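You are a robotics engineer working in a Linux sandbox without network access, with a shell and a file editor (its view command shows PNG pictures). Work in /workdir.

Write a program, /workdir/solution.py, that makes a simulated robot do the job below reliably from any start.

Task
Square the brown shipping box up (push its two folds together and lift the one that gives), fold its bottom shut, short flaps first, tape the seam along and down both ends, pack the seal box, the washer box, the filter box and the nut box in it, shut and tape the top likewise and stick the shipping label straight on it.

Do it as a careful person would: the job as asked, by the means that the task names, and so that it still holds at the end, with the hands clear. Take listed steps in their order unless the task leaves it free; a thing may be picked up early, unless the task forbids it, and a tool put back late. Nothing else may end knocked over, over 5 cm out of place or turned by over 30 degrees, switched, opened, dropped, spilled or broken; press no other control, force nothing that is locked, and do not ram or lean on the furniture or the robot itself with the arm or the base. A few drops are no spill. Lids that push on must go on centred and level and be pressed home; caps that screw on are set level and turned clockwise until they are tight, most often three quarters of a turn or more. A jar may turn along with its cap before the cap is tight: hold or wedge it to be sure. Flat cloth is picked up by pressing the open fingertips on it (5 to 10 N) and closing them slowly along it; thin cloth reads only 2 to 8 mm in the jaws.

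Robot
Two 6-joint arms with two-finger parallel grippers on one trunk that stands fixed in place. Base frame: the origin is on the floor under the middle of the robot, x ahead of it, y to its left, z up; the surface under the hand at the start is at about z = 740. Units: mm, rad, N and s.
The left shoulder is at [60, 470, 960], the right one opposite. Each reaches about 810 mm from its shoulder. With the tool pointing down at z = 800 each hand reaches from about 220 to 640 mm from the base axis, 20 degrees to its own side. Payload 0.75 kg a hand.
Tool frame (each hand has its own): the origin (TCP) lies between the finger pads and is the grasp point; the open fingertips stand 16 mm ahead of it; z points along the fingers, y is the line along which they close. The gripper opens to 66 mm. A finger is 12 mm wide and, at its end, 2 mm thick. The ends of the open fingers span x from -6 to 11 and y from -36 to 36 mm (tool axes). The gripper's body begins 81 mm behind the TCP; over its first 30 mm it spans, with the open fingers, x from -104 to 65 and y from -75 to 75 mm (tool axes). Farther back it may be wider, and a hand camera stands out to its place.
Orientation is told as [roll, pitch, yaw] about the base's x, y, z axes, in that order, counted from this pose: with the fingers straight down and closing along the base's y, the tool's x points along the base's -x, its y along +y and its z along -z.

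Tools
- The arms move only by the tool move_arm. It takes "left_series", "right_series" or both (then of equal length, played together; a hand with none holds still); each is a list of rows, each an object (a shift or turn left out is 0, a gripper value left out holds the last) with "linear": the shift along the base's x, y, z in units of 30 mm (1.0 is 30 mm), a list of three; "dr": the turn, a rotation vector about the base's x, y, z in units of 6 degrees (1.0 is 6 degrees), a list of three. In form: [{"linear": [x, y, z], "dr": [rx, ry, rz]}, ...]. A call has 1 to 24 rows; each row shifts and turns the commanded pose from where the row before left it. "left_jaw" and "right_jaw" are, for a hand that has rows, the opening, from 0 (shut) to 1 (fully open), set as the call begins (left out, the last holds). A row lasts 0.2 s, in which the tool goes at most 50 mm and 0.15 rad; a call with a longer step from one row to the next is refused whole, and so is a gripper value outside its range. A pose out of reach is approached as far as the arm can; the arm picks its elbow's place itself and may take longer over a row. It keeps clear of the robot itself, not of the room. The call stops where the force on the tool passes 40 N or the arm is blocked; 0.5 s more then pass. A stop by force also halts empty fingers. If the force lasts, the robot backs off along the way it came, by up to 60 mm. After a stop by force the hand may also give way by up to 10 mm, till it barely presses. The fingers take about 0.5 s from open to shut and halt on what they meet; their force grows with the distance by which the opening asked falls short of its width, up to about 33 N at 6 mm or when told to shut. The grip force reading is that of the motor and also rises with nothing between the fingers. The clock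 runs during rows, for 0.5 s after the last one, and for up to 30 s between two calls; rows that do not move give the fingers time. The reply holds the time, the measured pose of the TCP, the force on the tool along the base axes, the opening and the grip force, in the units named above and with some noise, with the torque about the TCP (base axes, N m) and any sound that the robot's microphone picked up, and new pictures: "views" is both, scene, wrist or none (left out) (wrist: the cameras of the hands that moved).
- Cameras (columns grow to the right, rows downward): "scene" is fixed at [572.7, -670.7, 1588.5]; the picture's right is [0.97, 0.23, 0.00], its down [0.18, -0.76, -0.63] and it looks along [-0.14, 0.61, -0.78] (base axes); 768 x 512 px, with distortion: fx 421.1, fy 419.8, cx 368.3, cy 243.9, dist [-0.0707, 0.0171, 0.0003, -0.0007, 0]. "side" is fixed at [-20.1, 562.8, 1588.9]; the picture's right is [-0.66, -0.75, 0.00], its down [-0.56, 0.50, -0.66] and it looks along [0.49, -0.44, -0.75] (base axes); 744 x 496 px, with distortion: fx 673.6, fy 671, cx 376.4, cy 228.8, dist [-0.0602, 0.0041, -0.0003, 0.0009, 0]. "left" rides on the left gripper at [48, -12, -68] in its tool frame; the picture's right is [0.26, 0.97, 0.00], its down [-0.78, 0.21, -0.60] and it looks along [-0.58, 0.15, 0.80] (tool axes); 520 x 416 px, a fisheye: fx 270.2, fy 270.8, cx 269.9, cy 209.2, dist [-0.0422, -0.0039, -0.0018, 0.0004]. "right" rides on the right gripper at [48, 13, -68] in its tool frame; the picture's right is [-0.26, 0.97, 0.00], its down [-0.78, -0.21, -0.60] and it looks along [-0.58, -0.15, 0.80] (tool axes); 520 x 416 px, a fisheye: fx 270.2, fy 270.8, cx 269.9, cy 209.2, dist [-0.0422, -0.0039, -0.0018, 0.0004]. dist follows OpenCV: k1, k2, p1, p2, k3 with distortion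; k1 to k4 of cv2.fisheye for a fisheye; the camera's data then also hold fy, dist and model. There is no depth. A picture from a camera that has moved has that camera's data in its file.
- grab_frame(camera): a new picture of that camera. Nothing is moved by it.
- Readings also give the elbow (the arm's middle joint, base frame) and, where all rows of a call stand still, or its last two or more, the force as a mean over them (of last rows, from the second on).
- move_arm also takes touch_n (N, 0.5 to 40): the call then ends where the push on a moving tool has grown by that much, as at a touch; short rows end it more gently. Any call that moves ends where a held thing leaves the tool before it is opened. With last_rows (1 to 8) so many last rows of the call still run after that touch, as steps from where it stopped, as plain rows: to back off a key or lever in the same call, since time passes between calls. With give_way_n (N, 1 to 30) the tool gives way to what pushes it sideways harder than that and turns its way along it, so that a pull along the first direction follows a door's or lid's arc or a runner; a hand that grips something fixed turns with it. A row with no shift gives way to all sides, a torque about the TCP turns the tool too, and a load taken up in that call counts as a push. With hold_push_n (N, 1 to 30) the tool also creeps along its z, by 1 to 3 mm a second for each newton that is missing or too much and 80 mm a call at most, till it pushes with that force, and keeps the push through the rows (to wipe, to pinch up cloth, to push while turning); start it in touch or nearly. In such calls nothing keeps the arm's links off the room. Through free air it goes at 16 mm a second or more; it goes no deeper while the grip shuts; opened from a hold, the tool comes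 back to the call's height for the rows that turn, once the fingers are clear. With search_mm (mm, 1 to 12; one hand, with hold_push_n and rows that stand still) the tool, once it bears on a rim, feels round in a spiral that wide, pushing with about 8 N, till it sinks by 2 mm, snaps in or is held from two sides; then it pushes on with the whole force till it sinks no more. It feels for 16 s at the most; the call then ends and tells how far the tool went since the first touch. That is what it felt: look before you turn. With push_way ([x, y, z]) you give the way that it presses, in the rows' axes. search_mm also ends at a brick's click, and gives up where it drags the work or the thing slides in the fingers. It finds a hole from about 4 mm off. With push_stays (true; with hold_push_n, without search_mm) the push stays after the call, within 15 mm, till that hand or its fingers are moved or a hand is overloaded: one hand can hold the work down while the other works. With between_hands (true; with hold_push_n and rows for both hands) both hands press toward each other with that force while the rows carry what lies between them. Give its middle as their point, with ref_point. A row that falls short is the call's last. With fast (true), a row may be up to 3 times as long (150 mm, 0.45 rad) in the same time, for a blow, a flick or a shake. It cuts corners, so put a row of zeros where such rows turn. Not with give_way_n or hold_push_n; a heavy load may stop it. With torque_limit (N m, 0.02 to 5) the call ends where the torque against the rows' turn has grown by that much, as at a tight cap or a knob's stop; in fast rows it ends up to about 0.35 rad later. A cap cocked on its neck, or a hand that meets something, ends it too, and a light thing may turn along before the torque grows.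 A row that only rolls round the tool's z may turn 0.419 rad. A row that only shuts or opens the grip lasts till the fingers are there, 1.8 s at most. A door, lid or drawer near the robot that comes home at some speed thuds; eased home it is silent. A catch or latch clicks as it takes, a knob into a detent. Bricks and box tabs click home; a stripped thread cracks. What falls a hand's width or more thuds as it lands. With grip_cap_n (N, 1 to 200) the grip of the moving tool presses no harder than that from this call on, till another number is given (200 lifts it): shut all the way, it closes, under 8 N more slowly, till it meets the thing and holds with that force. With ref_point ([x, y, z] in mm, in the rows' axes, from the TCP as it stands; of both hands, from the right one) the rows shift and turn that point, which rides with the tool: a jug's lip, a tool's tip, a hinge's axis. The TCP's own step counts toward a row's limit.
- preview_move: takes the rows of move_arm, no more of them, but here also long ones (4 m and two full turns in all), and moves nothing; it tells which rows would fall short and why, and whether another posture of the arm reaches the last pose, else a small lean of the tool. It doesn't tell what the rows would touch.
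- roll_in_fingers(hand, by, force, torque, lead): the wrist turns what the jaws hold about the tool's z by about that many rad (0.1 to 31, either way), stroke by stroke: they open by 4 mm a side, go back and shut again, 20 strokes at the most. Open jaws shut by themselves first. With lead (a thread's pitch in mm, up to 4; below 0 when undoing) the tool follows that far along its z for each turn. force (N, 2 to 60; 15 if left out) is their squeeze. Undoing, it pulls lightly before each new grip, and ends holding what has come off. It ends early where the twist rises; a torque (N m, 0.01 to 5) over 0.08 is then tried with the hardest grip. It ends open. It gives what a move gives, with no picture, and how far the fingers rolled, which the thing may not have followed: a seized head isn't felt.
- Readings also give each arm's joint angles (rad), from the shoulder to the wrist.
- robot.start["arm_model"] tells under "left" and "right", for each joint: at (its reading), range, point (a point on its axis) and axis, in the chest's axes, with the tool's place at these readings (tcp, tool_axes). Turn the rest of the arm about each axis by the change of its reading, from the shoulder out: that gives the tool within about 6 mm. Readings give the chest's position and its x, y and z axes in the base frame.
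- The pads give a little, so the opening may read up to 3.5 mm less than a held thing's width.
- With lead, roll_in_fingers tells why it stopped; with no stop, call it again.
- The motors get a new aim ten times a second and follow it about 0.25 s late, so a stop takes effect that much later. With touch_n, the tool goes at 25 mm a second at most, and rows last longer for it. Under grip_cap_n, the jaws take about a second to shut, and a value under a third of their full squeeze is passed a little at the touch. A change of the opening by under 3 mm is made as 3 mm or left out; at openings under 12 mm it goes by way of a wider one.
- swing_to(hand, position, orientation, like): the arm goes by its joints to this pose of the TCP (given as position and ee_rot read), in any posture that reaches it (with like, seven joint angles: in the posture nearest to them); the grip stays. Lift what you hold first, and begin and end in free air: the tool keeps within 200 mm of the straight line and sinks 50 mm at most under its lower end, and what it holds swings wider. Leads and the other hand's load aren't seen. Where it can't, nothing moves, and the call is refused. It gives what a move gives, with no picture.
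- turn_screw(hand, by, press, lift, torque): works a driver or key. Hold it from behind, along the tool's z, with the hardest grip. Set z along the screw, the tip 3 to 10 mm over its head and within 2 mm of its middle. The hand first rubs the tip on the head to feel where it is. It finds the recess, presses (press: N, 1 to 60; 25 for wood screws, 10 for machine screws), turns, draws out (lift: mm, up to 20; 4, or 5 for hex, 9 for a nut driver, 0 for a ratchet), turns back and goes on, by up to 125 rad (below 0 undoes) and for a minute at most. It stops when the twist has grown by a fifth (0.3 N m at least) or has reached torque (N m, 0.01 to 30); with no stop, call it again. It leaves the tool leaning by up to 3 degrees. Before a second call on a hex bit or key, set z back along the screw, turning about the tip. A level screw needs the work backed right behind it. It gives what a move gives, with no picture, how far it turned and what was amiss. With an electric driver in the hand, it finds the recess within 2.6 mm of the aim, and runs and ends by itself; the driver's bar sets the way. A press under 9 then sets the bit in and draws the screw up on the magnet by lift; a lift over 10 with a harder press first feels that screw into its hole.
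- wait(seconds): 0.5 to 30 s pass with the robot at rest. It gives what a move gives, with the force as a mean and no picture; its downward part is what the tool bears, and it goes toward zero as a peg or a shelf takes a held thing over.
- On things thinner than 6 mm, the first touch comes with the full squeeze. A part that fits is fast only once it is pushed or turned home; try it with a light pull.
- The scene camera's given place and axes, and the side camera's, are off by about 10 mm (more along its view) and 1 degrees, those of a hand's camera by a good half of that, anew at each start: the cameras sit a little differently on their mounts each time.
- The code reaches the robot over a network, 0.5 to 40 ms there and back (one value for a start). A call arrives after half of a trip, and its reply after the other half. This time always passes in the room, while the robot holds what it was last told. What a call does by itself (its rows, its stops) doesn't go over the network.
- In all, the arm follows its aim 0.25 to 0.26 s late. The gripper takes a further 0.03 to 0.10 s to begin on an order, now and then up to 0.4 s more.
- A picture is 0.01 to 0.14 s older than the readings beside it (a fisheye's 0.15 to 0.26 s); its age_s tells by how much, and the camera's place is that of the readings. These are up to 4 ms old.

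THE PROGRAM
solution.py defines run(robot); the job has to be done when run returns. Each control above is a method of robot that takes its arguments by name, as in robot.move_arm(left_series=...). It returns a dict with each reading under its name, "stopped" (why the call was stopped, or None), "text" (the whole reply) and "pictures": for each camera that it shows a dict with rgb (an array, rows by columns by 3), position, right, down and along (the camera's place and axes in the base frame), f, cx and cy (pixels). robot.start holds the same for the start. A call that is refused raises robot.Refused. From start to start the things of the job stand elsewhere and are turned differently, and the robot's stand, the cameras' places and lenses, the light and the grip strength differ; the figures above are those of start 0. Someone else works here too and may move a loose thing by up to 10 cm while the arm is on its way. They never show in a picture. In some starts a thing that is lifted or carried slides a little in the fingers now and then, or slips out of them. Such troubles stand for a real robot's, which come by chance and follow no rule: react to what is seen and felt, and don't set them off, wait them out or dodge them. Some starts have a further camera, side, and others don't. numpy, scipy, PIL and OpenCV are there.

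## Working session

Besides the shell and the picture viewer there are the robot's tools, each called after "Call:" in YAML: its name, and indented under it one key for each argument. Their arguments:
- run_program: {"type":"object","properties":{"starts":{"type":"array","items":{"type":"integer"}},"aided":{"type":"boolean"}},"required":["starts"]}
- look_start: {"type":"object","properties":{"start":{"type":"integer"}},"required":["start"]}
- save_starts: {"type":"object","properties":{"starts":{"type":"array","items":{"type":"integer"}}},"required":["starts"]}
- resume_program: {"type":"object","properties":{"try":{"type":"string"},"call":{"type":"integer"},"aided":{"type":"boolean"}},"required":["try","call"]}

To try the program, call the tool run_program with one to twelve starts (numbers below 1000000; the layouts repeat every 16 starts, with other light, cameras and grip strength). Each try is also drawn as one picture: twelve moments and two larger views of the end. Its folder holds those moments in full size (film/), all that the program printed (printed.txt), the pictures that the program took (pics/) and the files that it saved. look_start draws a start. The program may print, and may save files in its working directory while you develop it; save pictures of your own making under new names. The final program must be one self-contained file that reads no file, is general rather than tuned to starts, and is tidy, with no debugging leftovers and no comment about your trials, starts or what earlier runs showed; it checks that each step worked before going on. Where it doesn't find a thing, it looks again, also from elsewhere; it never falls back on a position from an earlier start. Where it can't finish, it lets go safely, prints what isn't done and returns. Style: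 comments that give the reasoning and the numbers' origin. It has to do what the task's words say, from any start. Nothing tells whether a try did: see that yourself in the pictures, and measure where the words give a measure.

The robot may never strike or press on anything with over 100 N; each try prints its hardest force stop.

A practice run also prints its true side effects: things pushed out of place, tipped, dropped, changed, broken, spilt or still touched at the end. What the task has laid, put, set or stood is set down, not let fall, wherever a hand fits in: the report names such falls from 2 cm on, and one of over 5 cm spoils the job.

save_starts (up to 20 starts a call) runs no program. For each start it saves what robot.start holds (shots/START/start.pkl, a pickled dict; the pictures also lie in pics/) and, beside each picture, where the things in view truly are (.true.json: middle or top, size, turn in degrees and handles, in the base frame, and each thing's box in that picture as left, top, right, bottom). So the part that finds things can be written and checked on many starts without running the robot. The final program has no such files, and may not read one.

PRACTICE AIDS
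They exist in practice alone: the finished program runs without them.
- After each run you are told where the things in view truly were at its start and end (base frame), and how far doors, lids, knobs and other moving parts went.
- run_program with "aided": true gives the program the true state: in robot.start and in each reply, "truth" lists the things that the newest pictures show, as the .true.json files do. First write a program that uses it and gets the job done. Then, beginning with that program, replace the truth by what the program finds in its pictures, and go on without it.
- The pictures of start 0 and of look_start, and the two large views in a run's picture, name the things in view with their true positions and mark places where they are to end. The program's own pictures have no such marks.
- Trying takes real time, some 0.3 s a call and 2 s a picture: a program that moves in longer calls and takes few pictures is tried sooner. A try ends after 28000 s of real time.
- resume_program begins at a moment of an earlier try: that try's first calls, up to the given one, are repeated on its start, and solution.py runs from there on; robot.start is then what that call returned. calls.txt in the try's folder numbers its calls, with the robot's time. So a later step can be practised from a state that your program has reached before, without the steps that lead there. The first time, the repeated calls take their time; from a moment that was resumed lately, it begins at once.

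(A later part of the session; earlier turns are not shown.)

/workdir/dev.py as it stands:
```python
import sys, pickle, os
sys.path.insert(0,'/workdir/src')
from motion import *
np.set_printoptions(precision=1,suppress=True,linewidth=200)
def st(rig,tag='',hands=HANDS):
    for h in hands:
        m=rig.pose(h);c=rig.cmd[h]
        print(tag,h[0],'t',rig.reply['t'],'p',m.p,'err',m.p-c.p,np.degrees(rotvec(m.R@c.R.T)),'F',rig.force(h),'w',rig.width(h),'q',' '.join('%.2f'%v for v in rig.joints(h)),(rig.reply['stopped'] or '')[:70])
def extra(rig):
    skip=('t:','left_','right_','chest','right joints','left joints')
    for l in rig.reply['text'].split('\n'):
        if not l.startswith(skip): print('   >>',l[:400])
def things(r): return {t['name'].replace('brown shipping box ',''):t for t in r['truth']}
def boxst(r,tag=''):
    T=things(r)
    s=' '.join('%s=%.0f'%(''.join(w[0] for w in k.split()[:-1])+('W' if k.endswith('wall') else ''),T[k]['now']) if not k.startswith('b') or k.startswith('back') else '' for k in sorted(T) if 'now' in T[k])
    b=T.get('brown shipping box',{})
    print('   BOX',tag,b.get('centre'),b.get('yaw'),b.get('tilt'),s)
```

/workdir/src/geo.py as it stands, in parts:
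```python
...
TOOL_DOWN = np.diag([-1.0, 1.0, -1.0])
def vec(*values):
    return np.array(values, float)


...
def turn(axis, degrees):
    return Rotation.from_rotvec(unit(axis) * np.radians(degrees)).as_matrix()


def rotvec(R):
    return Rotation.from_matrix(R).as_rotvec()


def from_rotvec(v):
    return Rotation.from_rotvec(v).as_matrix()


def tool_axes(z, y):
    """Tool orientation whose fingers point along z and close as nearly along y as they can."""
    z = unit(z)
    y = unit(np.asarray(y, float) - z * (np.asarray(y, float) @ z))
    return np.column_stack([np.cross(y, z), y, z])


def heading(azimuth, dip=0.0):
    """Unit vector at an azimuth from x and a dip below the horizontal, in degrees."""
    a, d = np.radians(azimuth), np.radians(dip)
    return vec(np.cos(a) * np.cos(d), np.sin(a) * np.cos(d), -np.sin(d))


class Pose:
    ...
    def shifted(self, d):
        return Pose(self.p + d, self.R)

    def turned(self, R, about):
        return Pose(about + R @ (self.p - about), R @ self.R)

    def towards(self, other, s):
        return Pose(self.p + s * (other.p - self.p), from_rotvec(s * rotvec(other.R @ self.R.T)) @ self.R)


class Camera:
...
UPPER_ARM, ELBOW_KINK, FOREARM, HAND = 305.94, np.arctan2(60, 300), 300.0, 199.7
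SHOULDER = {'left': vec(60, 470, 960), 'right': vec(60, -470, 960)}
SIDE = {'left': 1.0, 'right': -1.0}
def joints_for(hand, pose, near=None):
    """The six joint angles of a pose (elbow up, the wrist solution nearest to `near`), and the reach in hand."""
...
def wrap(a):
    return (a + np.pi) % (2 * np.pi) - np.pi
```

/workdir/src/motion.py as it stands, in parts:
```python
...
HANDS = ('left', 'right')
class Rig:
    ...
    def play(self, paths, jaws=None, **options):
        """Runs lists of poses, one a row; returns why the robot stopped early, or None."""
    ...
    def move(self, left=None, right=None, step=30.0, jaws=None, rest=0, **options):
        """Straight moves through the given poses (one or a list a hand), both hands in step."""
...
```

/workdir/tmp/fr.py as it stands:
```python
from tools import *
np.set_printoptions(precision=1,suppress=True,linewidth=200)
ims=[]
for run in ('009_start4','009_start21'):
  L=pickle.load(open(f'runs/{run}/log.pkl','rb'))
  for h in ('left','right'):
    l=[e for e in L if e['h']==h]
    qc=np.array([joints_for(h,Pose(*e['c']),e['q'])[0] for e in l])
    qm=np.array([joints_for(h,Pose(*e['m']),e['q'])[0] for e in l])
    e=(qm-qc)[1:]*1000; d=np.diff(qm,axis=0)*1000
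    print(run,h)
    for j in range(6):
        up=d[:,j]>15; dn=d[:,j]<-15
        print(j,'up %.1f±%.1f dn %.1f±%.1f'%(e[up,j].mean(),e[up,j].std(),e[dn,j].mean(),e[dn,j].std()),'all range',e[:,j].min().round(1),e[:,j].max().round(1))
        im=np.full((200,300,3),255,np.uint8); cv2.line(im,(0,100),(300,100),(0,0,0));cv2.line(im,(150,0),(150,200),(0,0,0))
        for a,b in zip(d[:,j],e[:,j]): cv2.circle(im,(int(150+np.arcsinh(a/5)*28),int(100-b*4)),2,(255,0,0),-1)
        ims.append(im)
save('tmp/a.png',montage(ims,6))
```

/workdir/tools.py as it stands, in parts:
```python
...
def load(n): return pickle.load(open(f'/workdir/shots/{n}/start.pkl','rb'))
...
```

View /workdir/tmp/a.png

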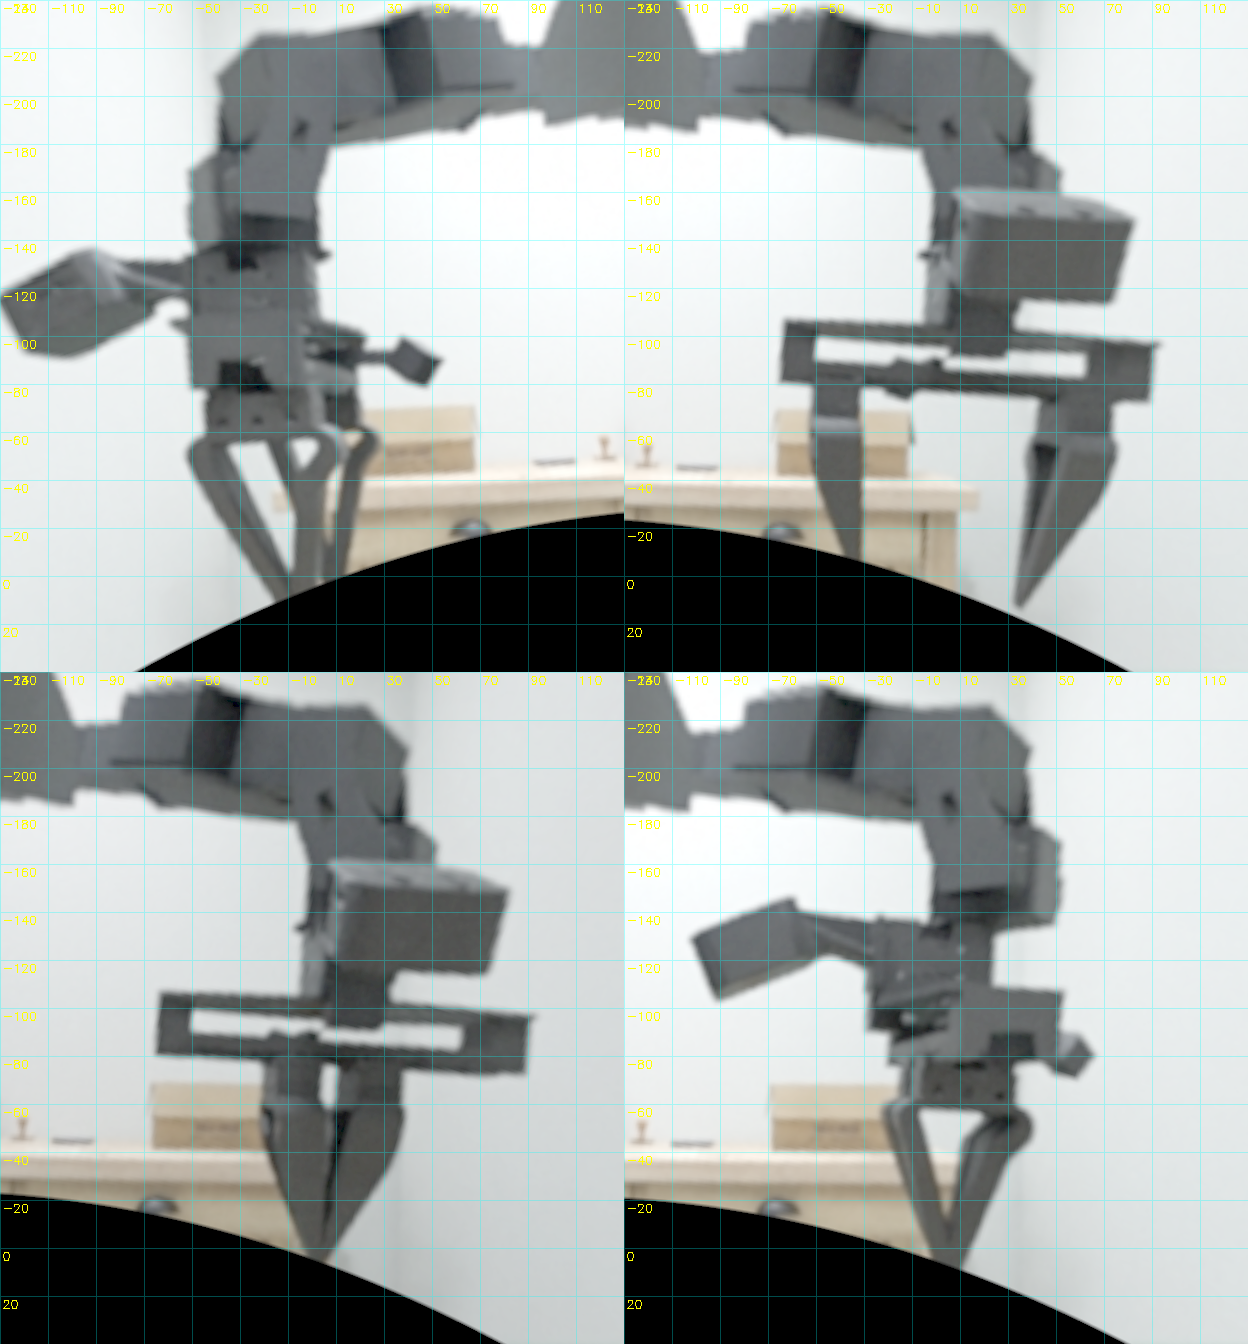

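```bash
cd /workdir; printf '#!/bin/bash\ncd /workdir; PYTHONPATH=/workdir:/workdir/src:$PYTHONPATH exec python3 "$@"\n' > py; chmod +x py; ./py tmp/fr.py
```

```text
009_start4 left
0 up 132.2±210.5 dn 223.2±266.9 all range -8.7 732.7
1 up 5.8±46.0 dn 8.5±15.7 all range -52.8 137.9
2 up -29.3±92.0 dn -29.0±113.8 all range -354.6 40.9
3 up -413.1±505.6 dn -104.3±435.1 all range -1874.7 1142.7
4 up 112.6±295.7 dn 12.8±157.9 all range -253.3 970.8
5 up 250.6±601.5 dn 389.9±724.4 all range -350.8 2633.8
009_start4 right
0 up 150.2±233.0 dn 136.1±225.2 all range -30.2 597.8
1 up -15.8±49.3 dn 6.3±33.5 all range -149.1 133.7
2 up -59.4±90.4 dn -42.3±107.3 all range -363.8 26.3
3 up -60.6±564.1 dn -89.4±556.5 all range -1296.2 1014.7
4 up 145.4±332.0 dn 3.2±208.4 all range -619.8 835.1
5 up -249.2±1341.2 dn -43.6±1153.6 all range -5906.2 1363.5
009_start21 left
0 up 130.8±212.0 dn 195.7±260.1 all range -10.0 739.2
1 up -10.2±22.1 dn 5.5±16.3 all range -59.4 131.7
2 up -41.0±102.4 dn -35.2±113.4 all range -355.4 41.1
3 up -426.4±502.7 dn -75.7±409.5 all range -1868.0 1162.8
4 up 112.4±288.1 dn 17.1±151.5 all range -247.7 973.8
5 up 223.0±588.2 dn 348.9±688.5 all range -366.1 2628.2
009_start21 right
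0 up 153.4±236.5 dn 138.7±230.8 all range -28.3 611.0
1 up -18.0±47.5 dn 3.5±32.9 all range -139.3 143.4
2 up -52.3±93.0 dn -37.0±110.2 all range -357.9 34.7
3 up -70.0±618.2 dn -109.0±554.3 all range -1306.5 1149.0
4 up 147.1±336.2 dn 1.7±215.2 all range -629.4 841.1
5 up -206.9±1266.4 dn -2.2±1152.1 all range -5918.3 1370.6
```

```bash
cd /workdir; cat > tmp/fr2.py <<'EOF'
from tools import *
np.set_printoptions(precision=2,suppress=True,linewidth=200)
L=pickle.load(open(f'runs/009_start4/log.pkl','rb'))
prev={'left':0,'right':0}
for e in L:
    er=e['m'][0]-e['c'][0]
    if np.linalg.norm(er-prev[e['h']])>25: print(e['k'],e['h'],e['b'][0],e['c'][0],er,e['q'],joints_for(e['h'],Pose(*e['c']),e['q']))
    prev[e['h']]=er
EOF
./py tmp/fr2.py | head -12
```

```text
56 left [302.05 158.82 870.71] [331.13 254.84 870.  ] [-30.63 -93.44   1.7 ] [ 0.96  0.05  2.41 -1.78  0.11  2.58] (array([ 0.45,  0.08,  2.73, -0.57, -0.76,  0.6 ]), np.float64(423.7594540216453))
56 right [ 302.05 -158.82  870.71] [ 331.13 -254.84  870.  ] [-29.33  88.94   4.6 ] [ 0.91  0.03  2.41 -0.68  0.03  0.07] (array([ 0.45,  0.08,  2.73, -0.57, -0.76, -0.19]), np.float64(423.7594540216453))
```

```bash
cd /workdir; sed -i "s/l=\[e for e in L if e\['h'\]==h\]/l=[e for e in L if e['h']==h and e['k']<55]/" tmp/fr.py; ./py tmp/fr.py
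```

```text
009_start4 left
0 up -0.2±4.1 dn 6.8±3.8 all range -8.7 17.1
1 up -11.5±3.8 dn 12.0±5.1 all range -19.9 21.5
2 up 5.3±7.8 dn 29.8±6.8 all range -10.7 40.9
3 up -10.6±11.6 dn -27.5±65.3 all range -236.5 86.9
4 up -11.6±6.7 dn -1.7±10.7 all range -23.6 19.9
5 up 22.2±57.8 dn 17.6±11.4 all range -74.5 243.1
009_start4 right
0 up -13.2±6.3 dn -4.5±6.0 all range -30.2 6.9
1 up -10.5±12.5 dn 12.2±10.5 all range -27.4 34.3
2 up -16.2±11.6 dn 4.1±17.8 all range -40.6 26.3
3 up 194.0±325.1 dn 199.1±325.8 all range -8.6 1014.7
4 up 18.6±23.3 dn 21.8±19.6 all range -26.2 55.5
5 up -183.3±313.8 dn -111.5±248.6 all range -1027.8 8.3
009_start21 left
0 up -2.6±2.7 dn 9.0±5.0 all range -10.0 17.5
1 up -14.6±4.0 dn 9.1±5.6 all range -20.3 18.1
2 up 3.7±6.6 dn 23.2±9.7 all range -7.9 41.1
3 up -11.6±9.8 dn -7.4±48.9 all range -137.9 111.9
4 up -5.8±8.7 dn 3.7±7.7 all range -19.1 22.5
5 up 3.1±32.3 dn 20.7±29.8 all range -96.7 140.6
009_start21 right
0 up -12.3±6.0 dn -5.4±7.1 all range -28.3 9.8
1 up -15.0±11.5 dn 6.7±11.5 all range -30.3 29.0
2 up -10.1±12.5 dn 11.6±16.4 all range -35.3 34.7
3 up 252.8±383.1 dn 186.8±306.2 all range -10.8 1149.0
4 up 16.9±23.7 dn 21.7±20.5 all range -25.8 59.3
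5 up -150.3±281.5 dn -113.9±272.8 all range -1163.1 19.7
```

View /workdir/tmp/a.png

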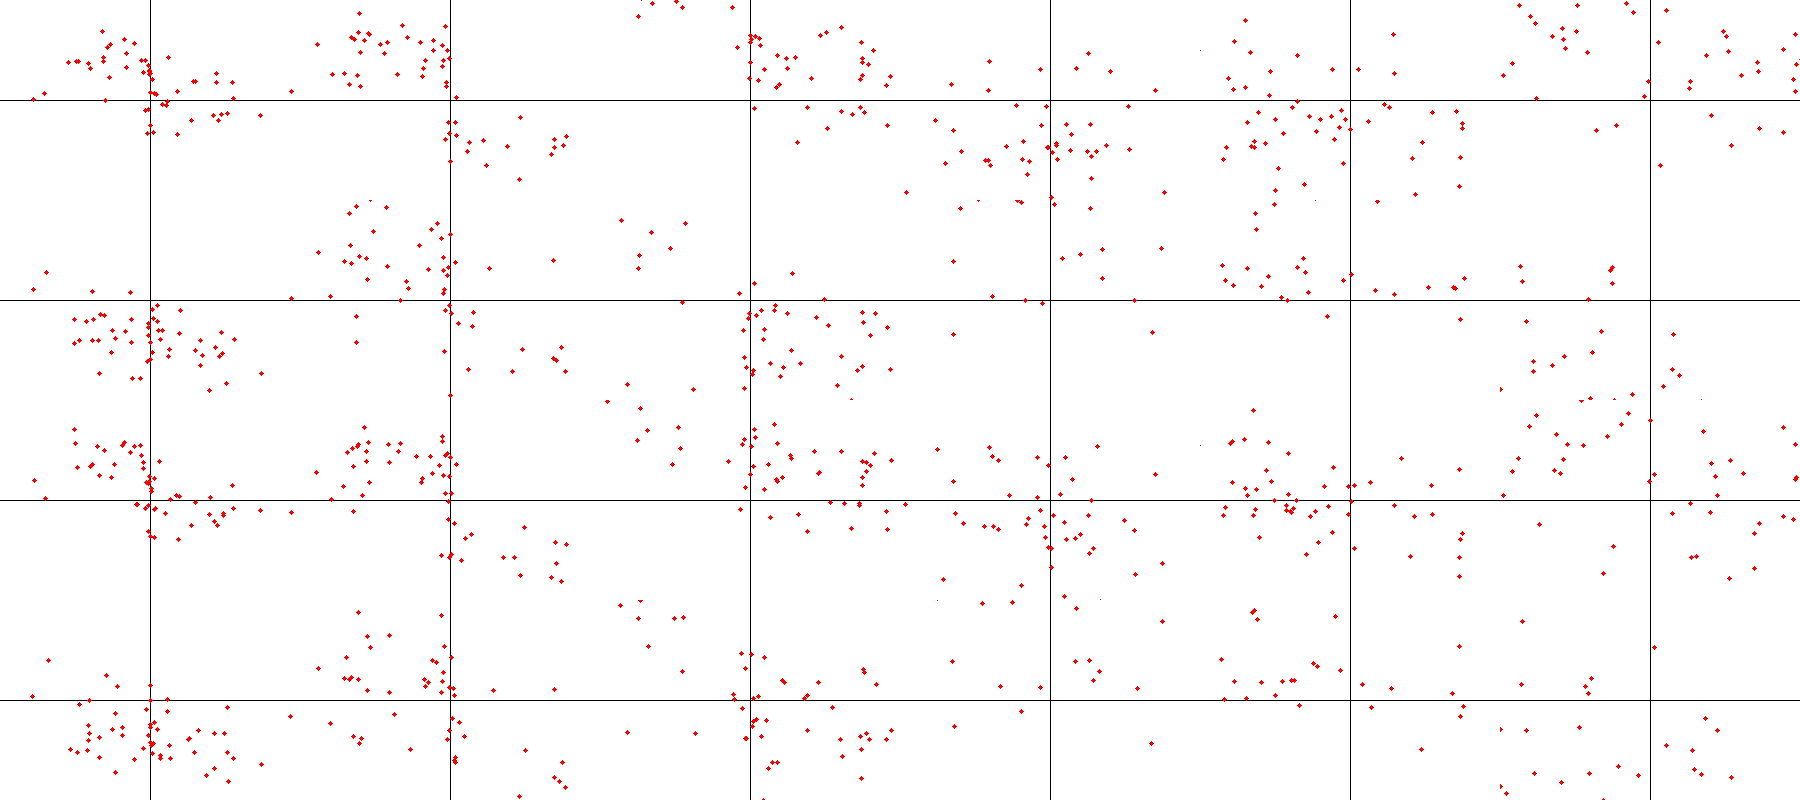

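```bash
cd /workdir; cat >> src/geo.py <<'EOF'


def forward(hand, q):
    """Tool pose of six joint angles, with the joints' axes and a point on each."""
    s = -SIDE[hand]
    R1 = from_rotvec(Z * s * q[0])
    elbow = SHOULDER[hand] + R1 @ from_rotvec(Y * (q[1] + ELBOW_KINK)) @ (Z * UPPER_ARM)
    R3 = R1 @ from_rotvec(Y * (q[1] + q[2]))
    wrist = elbow + R3[:, 2] * FOREARM
    R4 = R3 @ from_rotvec(Z * s * q[3])
    R = R4 @ from_rotvec(Y * q[4]) @ from_rotvec(Z * s * q[5])
    axes = np.array([Z * s, R1[:, 1], R1[:, 1], R3[:, 2] * s, R4[:, 1], R[:, 2] * s])
    points = np.array([SHOULDER[hand], SHOULDER[hand], elbow, wrist, wrist, wrist])
    return Pose(wrist + HAND * R[:, 2], R), axes, points


def jacobian(hand, q):
    """Columns: the TCP's shift (m) and turn (rad) for each joint."""
    pose, axes, points = forward(hand, q)
    return np.vstack([np.cross(axes, pose.p - points).T / 1000, axes.T])
EOF
cat > tmp/fr.py <<'EOF'
from tools import *
np.set_printoptions(precision=1,suppress=True,linewidth=200)
for run in ('009_start4',):
  L=pickle.load(open(f'runs/{run}/log.pkl','rb'))
  for h in ('left',):
    l=[e for e in L if e['h']==h and e['k']<24]
    qc=np.array([joints_for(h,Pose(*e['c']),e['q'])[0] for e in l])
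    qm=np.array([joints_for(h,Pose(*e['m']),e['q'])[0] for e in l])
    tau=np.array([jacobian(h,q).T@np.r_[e['F'],e['M']] for q,e in zip(qm,l)])
    print(np.abs(forward(h,qm[3])[0].p-l[3]['m'][0]).max())
    for k in range(1,len(l)):
        print(k,'q5 %.2f'%qm[k,4],' | '.join('%5.0f %5.1f %5.2f'%((qm[k,j]-qm[k-1,j])*1000,(qm[k,j]-qc[k,j])*1000,tau[k,j]) for j in range(6)))
EOF
./py tmp/fr.py
```

```text
2.2737367544323206e-13
1 q5 0.90   -12  -0.0  0.48 |   -30  13.8 -0.25 |    39  -7.2 -2.75 |    22   7.1  0.11 |    -4  -4.1 -1.71 |  -146   0.5  0.08
2 q5 0.90     0  -6.4  0.30 |    -6  14.3 -0.02 |    13 -10.7 -2.50 |     5   7.9  0.05 |     2   7.6 -1.54 |    -7  -6.3  0.07
3 q5 0.90    -0  -8.3 -0.02 |    -0  10.3  0.39 |     1  -2.2 -1.18 |     9  11.7 -0.01 |     8  -1.2 -0.96 |   -16  -7.5  0.07
4 q5 1.05   396   2.1 -0.59 |   106 -11.9  0.79 |  -118  25.6  2.85 |   -79  -7.7  0.02 |   141  -7.0  1.51 |   419   5.1 -0.03
5 q5 1.09  -108   1.6  0.58 |   104  -9.8  0.80 |  -135  21.0  2.75 |   108   2.5  0.37 |    47  -3.1  1.50 |  -470   6.2  0.07
6 q5 1.05     6  -8.7 -0.12 |    -3  14.9 -0.12 |    19  -1.8 -2.90 |   -21   9.6 -0.15 |   -45   1.2 -1.82 |    45 -11.3 -0.06
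7 q5 1.04     1  -8.1 -0.37 |    -5   9.8 -0.10 |     5   3.2 -2.44 |    -2   7.6 -0.26 |    -6  -4.8 -1.53 |     2 -16.3 -0.09
8 q5 1.18  -158   0.2 -0.19 |   -16   6.5  1.50 |   -27  23.0  1.33 |    41  -1.7 -0.23 |   137  -6.0  0.19 |   296  -8.0 -0.12
9 q5 1.11    39  -3.5  0.08 |    -1   4.3  1.42 |   -35  24.6  0.83 |   -83   3.9  0.13 |   -64  -3.2  0.01 |   126  -7.2 -0.03
10 q5 1.10     0   2.0  0.42 |     1   0.7  0.38 |    -2  13.1 -0.80 |    -1  -1.5  0.11 |   -10  -4.1 -0.67 |    22  -3.8 -0.06
11 q5 1.11    -0   8.6  0.25 |    -0  -5.6  0.63 |     0  15.2  1.14 |    -0 -12.0  0.11 |     3  -5.3  0.44 |    -0   4.7 -0.08
12 q5 0.92   -10   5.6  0.08 |  -280  14.0  0.12 |   335  -6.4 -2.31 |    13 -12.9 -0.23 |  -189   5.4 -1.44 |   469   8.8 -0.12
13 q5 0.76    48   4.3 -0.17 |   -91   3.9 -0.40 |    96  -3.7 -2.45 |  -106 -15.8 -0.26 |  -156  14.6 -1.23 |   290  12.6 -0.03
14 q5 0.76   -13  17.1  0.28 |    -1  -9.9 -0.47 |     2   4.8 -1.14 |     8 -32.0  0.09 |    -3   7.7 -0.43 |   -35  41.7  0.08
15 q5 0.77    -9  13.8  0.17 |     8 -10.1  0.40 |     0  16.1  2.44 |    13 -28.3  0.20 |    12   6.7  1.25 |    10  26.5 -0.06
16 q5 0.19    -1   9.9  0.80 |    30 -19.9 -0.82 |   324   3.6 -1.03 |  -466 -28.3  0.07 |  -579  12.4 -0.50 |   -56  36.8  0.05
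17 q5 0.10   -46   9.3 -0.09 |   -68   6.1 -0.21 |    65  -2.9 -2.18 |  -104 -71.2 -0.08 |   -89  12.0 -0.60 |   270  73.5 -0.01
18 q5 0.06   -32   9.7  0.17 |    19 -11.5 -0.04 |     0  14.3  0.84 |  -131 -236.5  0.04 |   -42   7.1  0.20 |    65 243.1  0.02
19 q5 0.05    -5   8.2  0.51 |     4 -10.7 -0.28 |    -0   5.4  0.80 |   -10  45.8 -0.05 |   -16  11.1  0.10 |    -7 -40.9 -0.07
20 q5 1.07     4  10.7  0.38 |   711 -12.0  0.75 | -1033  34.2  3.13 |   921 -17.5  0.02 |  1021 -15.9  1.96 |  -628  12.5 -0.09
21 q5 0.97     3  -1.3 -0.36 |   -65  16.9  0.15 |   140   9.4 -2.55 |     1 -14.9 -0.04 |   -97  -5.6 -1.81 |    -5  24.1  0.08
22 q5 0.95     2  -1.2  0.20 |   -13  18.7 -0.18 |    22   5.4 -3.03 |    -0 -11.9  0.10 |   -19  -1.9 -1.96 |    65   6.2 -0.02
23 q5 0.95     6   2.2 -0.37 |    -1  13.5  1.05 |     2  13.6 -0.59 |    -5 -18.5 -0.19 |    -1  -4.8 -0.84 |     3  22.4 -0.03
```

```bash
cd /workdir; cat > solution.py <<'EOF'
import sys,time
sys.path.insert(0,'/workdir')
from dev import *
def run(robot):
    rig=Rig(robot); log=[]
    P={h:Pose([400,SIDE[h]*250,950],tool_axes(heading(-SIDE[h]*35,65),heading(90-SIDE[h]*35))) for h in HANDS}
    rig.move(**P)
    q={h:joints_for(h,P[h])[0] for h in HANDS}
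    sg=vec(1,1,-1,1,1,1)
    for d,n in [(0.15,3),(-0.15,3)]+[(0.008,1)]*7+[(0.1,2)]+[(-0.008,1)]*7+[(-0.1,8),(0.1,8),(-0.1,1),(0.1,1),(-0.04,1),(0.04,1)]:
        paths={h:[forward(h,q[h]+sg*d*(i+1)/n)[0] for i in range(n)] for h in HANDS}
        if abs(d)/n>0.06: paths={h:[forward(h,q[h]+sg*d*(i+1)/2)[0] for i in range(2)] for h in HANDS}
        q={h:q[h]+sg*d for h in HANDS}
        rig.play(paths); extra(rig)
        print('%6.3f'%d,n,'  ||  '.join(' '.join('%6.1f'%v for v in (joints_for(h,rig.pose(h),q[h])[0]-q[h])*1000) for h in HANDS))
    rig.move(left=rig.cmd['left'].shifted([500,0,0]));extra(rig);print([k for k in rig.reply if not k.startswith(('left_','right_'))])
EOF
```

```text
(no output)
```

Call:
run_program:
  starts: [21]

```text
start 21: the program ran to its end; ended at 27 s after 25 calls; force stops 0; side effects: none; picture: runs/010_start21/film.png
truly, at the start (base frame, mm): brown shipping box middle [500.0, 33.0, 742.0], turned -88.0 degrees; seal box middle [603.0, 293.0, 764.0], turned 103.0 degrees; brown shipping box inside top [455.0, 32.0, 818.0], turned -88.0 degrees; washer box middle [504.0, 275.0, 766.0], turned 98.0 degrees; filter box middle [578.0, 421.0, 763.0], turned 100.0 degrees; nut box middle [480.0, 403.0, 765.0], turned 104.0 degrees; shipping label middle [486.0, -518.0, 821.0], turned -92.0 degrees; brown shipping box back bottom flap middle [416.0, -119.0, 751.0], turned to 0.0 degrees (shut 90.0, open 0.0); brown shipping box front bottom flap middle [411.0, 30.0, 742.0], turned to 0.0 degrees (shut 90.0, open 0.0); brown shipping box left bottom flap middle [414.0, 66.0, 748.0], turned to 0.0 degrees (shut 90.0, open 0.0); order board middle [542.0, 343.0, 743.0], turned 11.0 degrees; brown shipping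 box back wall middle [505.0, -116.0, 751.0], turned to 178.0 degrees (shut 90.0, open 0.0); brown shipping box right wall middle [506.0, -152.0, 744.0], turned to 2.0 degrees (shut 90.0, open 0.0); brown shipping box left wall middle [499.0, 69.0, 748.0], turned to 2.0 degrees (shut 90.0, open 0.0); brown shipping box back top flap middle [594.0, -113.0, 751.0], turned to 0.0 degrees (shut 90.0, open 0.0); brown shipping box front top flap middle [589.0, 37.0, 742.0], turned to 0.0 degrees (shut 90.0, open 0.0)
truly, at the end (base frame, mm): brown shipping box middle [500.0, 33.0, 742.0], turned -88.0 degrees; seal box middle [603.0, 293.0, 764.0], turned 103.0 degrees; brown shipping box inside top [455.0, 32.0, 818.0], turned -88.0 degrees; washer box middle [504.0, 275.0, 766.0], turned 98.0 degrees; filter box middle [578.0, 421.0, 763.0], turned 100.0 degrees; nut box middle [480.0, 403.0, 765.0], turned 104.0 degrees; shipping label middle [486.0, -518.0, 821.0], turned -92.0 degrees; brown shipping box back bottom flap middle [416.0, -119.0, 751.0], turned to 0.0 degrees (shut 90.0, open 0.0); brown shipping box left top flap middle [583.0, 72.0, 748.0], turned to 0.0 degrees (shut 90.0, open 0.0); brown shipping box right wall middle [506.0, -152.0, 744.0], turned to 2.0 degrees (shut 90.0, open 0.0); brown shipping box back wall middle [505.0, -116.0, 751.0], turned to 178.0 degrees (shut 90.0, open 0.0); red tape gun middle [452.0, -381.0, 775.0], turned -2.0 degrees; brown shipping box front top flap middle [589.0, 37.0, 742.0], turned to 0.0 degrees (shut 90.0, open 0.0); order board middle [542.0, 343.0, 743.0], turned 11.0 degrees; brown shipping box left wall middle [499.0, 69.0, 748.0], turned to 2.0 degrees (shut 90.0, open 0.0); brown shipping box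 back top flap middle [594.0, -113.0, 751.0], turned to 0.0 degrees (shut 90.0, open 0.0)
truly, parts that move: brown shipping box back bottom flap turns from 90 (shut) to 0 (open) degrees: 0 at the start, 0 to 0 on the way, 0 at the end; brown shipping box front bottom flap turns from 90 (shut) to 0 (open) degrees: 0 at the start, 0 to 0 on the way, 0 at the end; brown shipping box left bottom flap turns from 90 (shut) to 0 (open) degrees: 0 at the start, 0 to 0 on the way, 0 at the end; brown shipping box back wall turns from 90 (shut) to 0 (open) degrees: 178 at the start, 178 to 178 on the way, 178 at the end; brown shipping box right wall turns from 90 (shut) to 0 (open) degrees: 2 at the start, 2 to 2 on the way, 2 at the end; brown shipping box left wall turns from 90 (shut) to 0 (open) degrees: 2 at the start, 2 to 2 on the way, 2 at the end; brown shipping box back top flap turns from 90 (shut) to 0 (open) degrees: 0 at the start, 0 to 0 on the way, 0 at the end; brown shipping box front top flap turns from 90 (shut) to 0 (open) degrees: 0 at the start, 0 to 0 on the way, 0 at the end
20.4   11.0   21.9   17.2  -22.0
-0.150 3    6.0   10.2   -5.6   14.7    6.4   -2.5  ||   -18.6   -7.9   -1.9   56.3   25.7  -53.3
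 0.008 1   -3.0    1.7    4.1    8.7   -2.7  -14.7  ||   -25.2  -16.5    8.1   47.0   19.1  -58.9
 0.008 1   -3.4   -5.8   11.3    0.3   -4.8   -2.7  ||   -23.0  -18.4   11.7   46.3   18.6  -60.1
 0.008 1   -6.8  -14.4   18.1    7.7   -5.0   -7.0  ||   -21.7  -17.9   10.4   41.7   19.7  -49.8
 0.008 1   -7.0  -11.0   16.3    6.5   -6.8  -10.0  ||   -19.0  -17.6    8.9   39.5   21.5  -48.9
 0.008 1   -6.4   -9.1   12.7   -0.3   -0.9   -4.8  ||   -18.2  -18.7   10.8   39.0   17.4  -41.0
 0.008 1  -10.9   -9.4   13.6   11.2   -2.9  -12.5  ||   -17.6  -19.0   10.3   33.0   18.2  -37.0
 0.008 1   -7.4  -14.0   19.3    3.6   -7.0   -8.9  ||   -16.0  -18.6   12.7   35.2   17.2  -34.4
 0.100 2   -7.6  -12.7   17.4   -0.5   -3.2  -11.5  ||   -12.9  -18.5   14.2   16.8   12.8  -26.2
-0.008 1   -1.1   -4.8    8.0    7.8    6.5   -4.9  ||    -7.1   -8.5    3.3   27.2   15.8  -22.1
-0.008 1    0.9    3.3    0.2    9.1    7.6   -3.7  ||    -8.1   -1.6   -4.1   25.3   21.7  -22.9
-0.008 1    3.5    4.7    5.1   11.3   -2.3   -5.0  ||    -7.1   -1.0    1.6   30.3    9.8  -26.3
-0.008 1    1.6    5.2    4.3    6.3    2.0   -2.3  ||    -7.7    4.1   -6.6   30.2   19.5  -25.1
-0.008 1    2.4    5.3    4.2    8.4   -0.3    0.0  ||   -10.0    1.3   -3.8   35.4   21.6  -27.3
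-0.008 1    1.2    6.4    2.0   12.8    2.4   -6.0  ||    -5.5    1.1   -6.1   25.1   20.8  -22.5
-0.008 1    2.1    8.0   -0.3    2.8    4.0   -3.8  ||    -4.7    1.4   -3.9   26.5   17.2  -21.6
-0.100 8   -1.0    4.0    2.0   20.2    3.4  -18.6  ||   -13.1    1.4  -11.5   50.1   25.4  -46.3
 0.100 8   -8.5  -15.2   20.1   -0.9   -0.1   -1.5  ||   -18.4  -17.0   12.6   29.8   12.8  -35.9
-0.100 1   -4.8   -0.2   12.6   16.8   -1.3  -17.8  ||    -9.1    2.1  -16.3   40.6   31.0  -41.5
 0.100 1   -6.2  -18.0   24.2    2.2   -5.9   -8.0  ||   -16.5  -17.0   10.2   26.2   15.0  -32.3
-0.040 1   -5.2    6.5    6.6   17.1    0.4  -13.3  ||    -6.1   -1.7   -3.5   34.3   16.7  -22.6
 0.040 1   -9.4  -16.5   23.1    0.4   -4.3  -14.3  ||    -9.8  -18.0   13.5   20.7   10.3  -25.5
   >> left hand out of reach, approached as far as the arm can: row 10 (row 10: the arm is stretched; short by 28.0 mm and 0.0 rad)
['stopped', 'text', 't', 'left hand out of reach, approached as far as the arm can', "left joints allow a turn about the tool's z of", 'chest position', 'chest axes', 'pictures']
```

```bash
cd /workdir; head -12 runs/010_start21/printed.txt
```

```text
 0.150 3    3.1  -16.8   18.6   -4.4   -6.3    2.8  ||   -10.6  -20.4   11.0   21.9   17.2  -22.0
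-0.150 3    6.0   10.2   -5.6   14.7    6.4   -2.5  ||   -18.6   -7.9   -1.9   56.3   25.7  -53.3
 0.008 1   -3.0    1.7    4.1    8.7   -2.7  -14.7  ||   -25.2  -16.5    8.1   47.0   19.1  -58.9
 0.008 1   -3.4   -5.8   11.3    0.3   -4.8   -2.7  ||   -23.0  -18.4   11.7   46.3   18.6  -60.1
 0.008 1   -6.8  -14.4   18.1    7.7   -5.0   -7.0  ||   -21.7  -17.9   10.4   41.7   19.7  -49.8
 0.008 1   -7.0  -11.0   16.3    6.5   -6.8  -10.0  ||   -19.0  -17.6    8.9   39.5   21.5  -48.9
 0.008 1   -6.4   -9.1   12.7   -0.3   -0.9   -4.8  ||   -18.2  -18.7   10.8   39.0   17.4  -41.0
 0.008 1  -10.9   -9.4   13.6   11.2   -2.9  -12.5  ||   -17.6  -19.0   10.3   33.0   18.2  -37.0
 0.008 1   -7.4  -14.0   19.3    3.6   -7.0   -8.9  ||   -16.0  -18.6   12.7   35.2   17.2  -34.4
 0.100 2   -7.6  -12.7   17.4   -0.5   -3.2  -11.5  ||   -12.9  -18.5   14.2   16.8   12.8  -26.2
-0.008 1   -1.1   -4.8    8.0    7.8    6.5   -4.9  ||    -7.1   -8.5    3.3   27.2   15.8  -22.1
-0.008 1    0.9    3.3    0.2    9.1    7.6   -3.7  ||    -8.1   -1.6   -4.1   25.3   21.7  -22.9
```

```bash
cd /workdir; cat > src/motion.py <<'EOF'
from geo import *

HANDS = ('left', 'right')
# How far each joint trails its command through friction (rad).
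PLAY = vec(0.004, 0.010, 0.010, 0.003, 0.004, 0.003)


def tip_pose(point, R, local=(3, 0, 16)):
    return Pose(np.asarray(point, float) - R @ vec(*local), R)


class Rig:
    def __init__(self, robot):
        self.robot = robot
        self.reply = robot.start
        self.aim = {h: self.pose(h) for h in HANDS}
        self.lead = {h: np.zeros(6) for h in HANDS}

    def pose(self, hand):
        R = Rotation.from_euler('xyz', self.reply[hand + '_ee_rot']).as_matrix() @ TOOL_DOWN
        return Pose(self.reply[hand + '_position'], R)

    def force(self, hand):
        return vec(*self.reply[hand + '_force'])

    def width(self, hand):
        return self.reply[hand + '_gripper_width']

    def joints(self, hand):
        return np.delete(self.reply[hand + '_joint angles'], 2)

    def anchor(self, *hands):
        for hand in hands:
            self.aim[hand] = self.pose(hand)

    def _rows(self, hand, path):
        def command(pose, q, lead):
            shift = jacobian(hand, q) @ (PLAY * lead)
            return Pose(pose.p + 1000 * shift[:3], from_rotvec(shift[3:]) @ pose.R)

        q, lead = joints_for(hand, self.aim[hand], self.joints(hand))[0], self.lead[hand]
        at, rows = command(self.aim[hand], q, lead), []
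        for pose in path:
            q_next = joints_for(hand, pose, q)[0]
            lead, q = np.clip(lead + wrap(q_next - q) / 0.003, -1, 1), q_next
            to = command(pose, q, lead)
            step, spin = to.p - at.p, rotvec(to.R @ at.R.T)
            step *= min(1, 49.5 / (np.linalg.norm(step) + 1e-9))
            spin *= min(1, 0.149 / (np.linalg.norm(spin) + 1e-9))
            rows.append({'linear': (step / 30).tolist(), 'dr': (np.degrees(spin) / 6).tolist()})
            at = Pose(at.p + step, from_rotvec(spin) @ at.R)
        self.aim[hand], self.lead[hand] = path[-1], lead
        return rows

    def play(self, paths, jaws=None, **options):
        """Runs lists of poses, one a row; returns why the robot stopped early, or None."""
        count = max(len(p) for p in paths.values())
        paths = {h: list(p) + [p[-1]] * (count - len(p)) for h, p in paths.items()}
        for first in range(0, count, 24):
            args = dict(options)
            for hand, path in paths.items():
                args[hand + '_series'] = self._rows(hand, path[first:first + 24])
                if jaws and hand in jaws:
                    args[hand + '_jaw'] = float(np.clip(jaws[hand] / 66, 0, 1))
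            self.reply = self.robot.move_arm(**args)
            short = [key + ': ' + str(self.reply[key]) for key in self.reply if ' hand ' in key and 'reach' in key]
            if self.reply['stopped'] or short:
                for hand in paths:
                    if self.reply['stopped']:
                        self.lead[hand] = np.zeros(6)
                    if self.reply['stopped'] or any(text.startswith(hand) for text in short):
                        self.anchor(hand)
                return self.reply['stopped'] or short[0]
        return None

    def move(self, left=None, right=None, step=30.0, jaws=None, rest=0, **options):
        """Straight moves through the given poses (one or a list a hand), both hands in step."""
        ways = {h: ([w] if isinstance(w, Pose) else list(w)) for h, w in zip(HANDS, (left, right)) if w is not None}
        for h in (jaws or {}):
            ways.setdefault(h, [self.aim[h]])
        paths = {h: [] for h in ways}
        at = {h: self.aim[h] for h in ways}
        for k in range(max(len(w) for w in ways.values())):
            to = {h: w[min(k, len(w) - 1)] for h, w in ways.items()}
            n = max(max(np.linalg.norm(to[h].p - at[h].p) / step,
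                        np.linalg.norm(rotvec(to[h].R @ at[h].R.T)) / min(0.12, step / 150)) for h in ways)
            n = max(1, int(np.ceil(n - 1e-6)))
            for h in ways:
                paths[h] += [at[h].towards(to[h], (i + 1) / n) for i in range(n)]
            at = to
        for h in ways:
            paths[h] += [at[h]] * rest
        return self.play(paths, jaws, **options)

    def reach(self, left=None, right=None, within=2.5, **options):
        """A move through free air, made good from the readings until the hands stand where they should."""
        goals = {h: (w if isinstance(w, Pose) else w[-1]) for h, w in zip(HANDS, (left, right)) if w is not None}
        stop = self.move(left, right, **options)
        for _ in range(3):
            self.anchor(*goals)
            off = {h: g for h, g in goals.items() if np.linalg.norm(self.pose(h).p - g.p) > within
                   or np.linalg.norm(rotvec(self.pose(h).R @ g.R.T)) > within / 100}
            if stop or not off:
                break
            stop = self.move(**off, step=10)
        self.anchor(*goals)
        return stop

    def look(self, name):
        return Camera(self.robot.grab_frame(camera=name)['pictures'][name])
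EOF
cat > dev.py <<'EOF'
import sys, pickle, os, builtins
sys.path.insert(0,'/workdir/src')
from motion import *
np.set_printoptions(precision=1,suppress=True,linewidth=200)
_log=open('log.txt','a') if os.path.exists('.link') else sys.stdout
def P(*a): builtins.print(*a,file=_log,flush=True)
def f1(v): return '['+' '.join('%.1f'%x for x in v)+']'
def f0(v): return '['+' '.join('%.0f'%x for x in v)+']'
def st(rig,tag='',hands=HANDS):
    for h in hands:
        m=rig.pose(h);c=rig.aim[h]
        P(tag,h[0],'t%.0f'%rig.reply['t'],f0(m.p),'e',f1(m.p-c.p),'%.1f'%np.degrees(np.linalg.norm(rotvec(m.R@c.R.T))),'F',f0(rig.force(h)),'w%.1f'%rig.width(h),'q5 %.2f'%rig.joints(h)[4])
    extra(rig)
def extra(rig):
    skip=('t:','left_','right_','chest','right joints','left joints')
    for l in rig.reply['text'].split('\n'):
        if not l.startswith(skip): P('   >>',l[:200])
def things(r): return {t['name'].replace('brown shipping box ',''):t for t in r.get('truth',[])}
def boxst(r,tag=''):
    T=things(r)
    nm=lambda k:(k[0]+'W' if k.endswith('wall') else k[0]+k.split()[1][0])
    s=' '.join('%s=%.0f'%(nm(k),T[k]['now']) for k in sorted(T,key=lambda k:nm(k)[1] if 'now' in T[k] else '') if 'now' in T[k])
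    b=T.get('brown shipping box',{})
    P('   BOX',tag,b.get('centre'),b.get('yaw'),b.get('tilt'),s)
def save_state(rig,name='end',**more):
    pickle.dump(dict(aim={h:(rig.aim[h].p,rig.aim[h].R) for h in HANDS},lead=rig.lead,t=rig.reply['t'],more=more),open(name+'.pkl','wb'))
def load_state(rig,run,name='end'):
    s=pickle.load(open(f'/workdir/runs/{run}/{name}.pkl','rb'))
    rig.aim={h:Pose(*s['aim'][h]) for h in HANDS}; rig.lead=s['lead']
    return s['more']
EOF
cat > last <<'EOF'
#!/bin/bash
# newest run dir(s)
cd /workdir/runs; n=$(ls | tail -1 | cut -d_ -f1); for d in ${n}_*; do echo "== $d  ($(wc -l < $d/calls.txt) calls)"; cat $d/log.txt 2>/dev/null | cut -c1-${W:-200} | tail -${1:-200}; done
EOF
chmod +x last
cat > solution.py <<'EOF'
import sys
sys.path.insert(0,'/workdir')
from dev import *
def run(robot):
    rig=Rig(robot)
    def show(tag,pic=False,hands=['right']):
        st(rig,tag,hands); 
        r=robot.grab_frame(camera='side') if pic else rig.reply
        boxst(r)
    RL=tool_axes(heading(-90,60),X); RR=tool_axes(heading(90,78),-X)
    tip=lambda p,R:tip_pose(p,R,(9,0,16))
    rig.move(left=tip([410,200,850],RL),right=tip([410,-230,850],RR),jaws={'left':50,'right':50});show('hi',False,HANDS)
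    rig.reach(left=tip([410,178,760],RL),right=tip([410,-240,760],RR));show('lo',False,HANDS)
    rig.move(left=tip([410,178,735],RL),right=tip([410,-240,737],RR),step=5);show('touch',False,HANDS)
    r=tip([410,-225,744],RR)
    rig.move(right=r,step=5);show('in')
    for k in range(4):
        r=r.shifted([0,6,0.5]); rig.move(right=r,step=5);show('push')
    base=r
    for a in (4,8,16,25,40,60,75,90):
        r=base.shifted([0,150*(1-np.cos(np.radians(a))),150*np.sin(np.radians(a))])
        r=r.turned(turn(X,min(a,30)),r@vec(9,0,16))
        rig.move(right=r,step=10);show('arc%d'%a,a in(25,90))
    save_state(rig)
EOF
```

```text
(no output)
```

Call:
run_program:
  starts: [4]
  aided: true

```text
start 4: the program ran to its end; ended at 23 s after 19 calls; force stops 0; side effects: ct carton left is still touched; ct carton right is still touched; picture: runs/011_start4/film.png
truly, at the start (base frame, mm): brown shipping box middle [410.0, 50.0, 742.0], turned -90.0 degrees; seal box middle [631.0, 421.0, 764.0], turned 150.0 degrees; brown shipping box inside top [365.0, 50.0, 818.0], turned -90.0 degrees; washer box middle [579.0, 336.0, 766.0], turned 145.0 degrees; filter box middle [521.0, 489.0, 763.0], turned 147.0 degrees; nut box middle [468.0, 405.0, 765.0], turned 151.0 degrees; shipping label middle [450.0, -450.0, 821.0], turned -90.0 degrees; brown shipping box back bottom flap middle [321.0, -100.0, 751.0], turned to 0.0 degrees (shut 90.0, open 0.0); brown shipping box back wall middle [410.0, -100.0, 751.0], turned to 178.0 degrees (shut 90.0, open 0.0); brown shipping box front bottom flap middle [321.0, 50.0, 742.0], turned to 0.0 degrees (shut 90.0, open 0.0); brown shipping box left bottom flap middle [325.0, 85.0, 748.0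], turned to 0.0 degrees (shut 90.0, open 0.0); brown shipping box back top flap middle [499.0, -100.0, 751.0], turned to 0.0 degrees (shut 90.0, open 0.0); brown shipping box left wall middle [410.0, 85.0, 748.0], turned to 2.0 degrees (shut 90.0, open 0.0); brown shipping box front top flap middle [499.0, 50.0, 742.0], turned to 0.0 degrees (shut 90.0, open 0.0); brown shipping box left top flap middle [495.0, 85.0, 748.0], turned to 0.0 degrees (shut 90.0, open 0.0); red tape gun middle [410.0, -315.0, 775.0], turned 0.0 degrees
truly, at the end (base frame, mm): brown shipping box middle [440.0, 91.0, 789.0], turned -82.0 degrees; seal box middle [631.0, 421.0, 764.0], turned 150.0 degrees; brown shipping box inside top [390.0, 114.0, 858.0], turned -82.0 degrees; washer box middle [579.0, 336.0, 766.0], turned 145.0 degrees; filter box middle [521.0, 489.0, 763.0], turned 147.0 degrees; nut box middle [468.0, 405.0, 765.0], turned 151.0 degrees; shipping label middle [450.0, -450.0, 821.0], turned -90.0 degrees; brown shipping box left wall middle [435.0, 125.0, 780.0], turned to 2.1 degrees (shut 90.0, open 0.0); brown shipping box right wall middle [464.0, -76.0, 867.0], turned to 2.1 degrees (shut 90.0, open 0.0); brown shipping box left top flap middle [519.0, 138.0, 781.0], turned to 0.0 degrees (shut 90.0, open 0.0); brown shipping box right bottom flap middle [381.0, -88.0, 865.0], turned to 0.0 degrees (shut 90.0, open 0.0); brown shipping box left bottom flap middle [351.0, 112.0, 779.0], turned to 0.0 degrees (shut 90.0, open 0.0); brown shipping box back wall middle [459.0, -41.0, 858.0], turned to 177.9 degrees (shut 90.0, open 0.0); brown shipping box right top flap middle [548.0, -63.0, 868.0], turned to -0.0 degrees (shut 90.0, open 0.0); brown shipping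 box front top flap middle [528.0, 104.0, 790.0], turned to 0.0 degrees (shut 90.0, open 0.0); brown shipping box front bottom flap middle [352.0, 77.0, 787.0], turned to 0.2 degrees (shut 90.0, open 0.0)
truly, parts that move: brown shipping box back bottom flap turns from 90 (shut) to 0 (open) degrees: 0 at the start, 0 to 0 on the way, 0 at the end; brown shipping box back wall turns from 90 (shut) to 0 (open) degrees: 178 at the start, 177.9 to 178 on the way, 177.9 at the end; brown shipping box front bottom flap turns from 90 (shut) to 0 (open) degrees: 0 at the start, 0 to 0.2 on the way, 0.2 at the end; brown shipping box left bottom flap turns from 90 (shut) to 0 (open) degrees: 0 at the start, 0 to 0 on the way, 0 at the end; brown shipping box back top flap turns from 90 (shut) to 0 (open) degrees: 0 at the start, 0 to 0 on the way, 0 at the end; brown shipping box left wall turns from 90 (shut) to 0 (open) degrees: 2 at the start, 2 to 2.1 on the way, 2.1 at the end; brown shipping box front top flap turns from 90 (shut) to 0 (open) degrees: 0 at the start, 0 to 0 on the way, 0 at the end; brown shipping box left top flap turns from 90 (shut) to 0 (open) degrees: 0 at the start, 0 to 0 on the way, 0 at the end
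```

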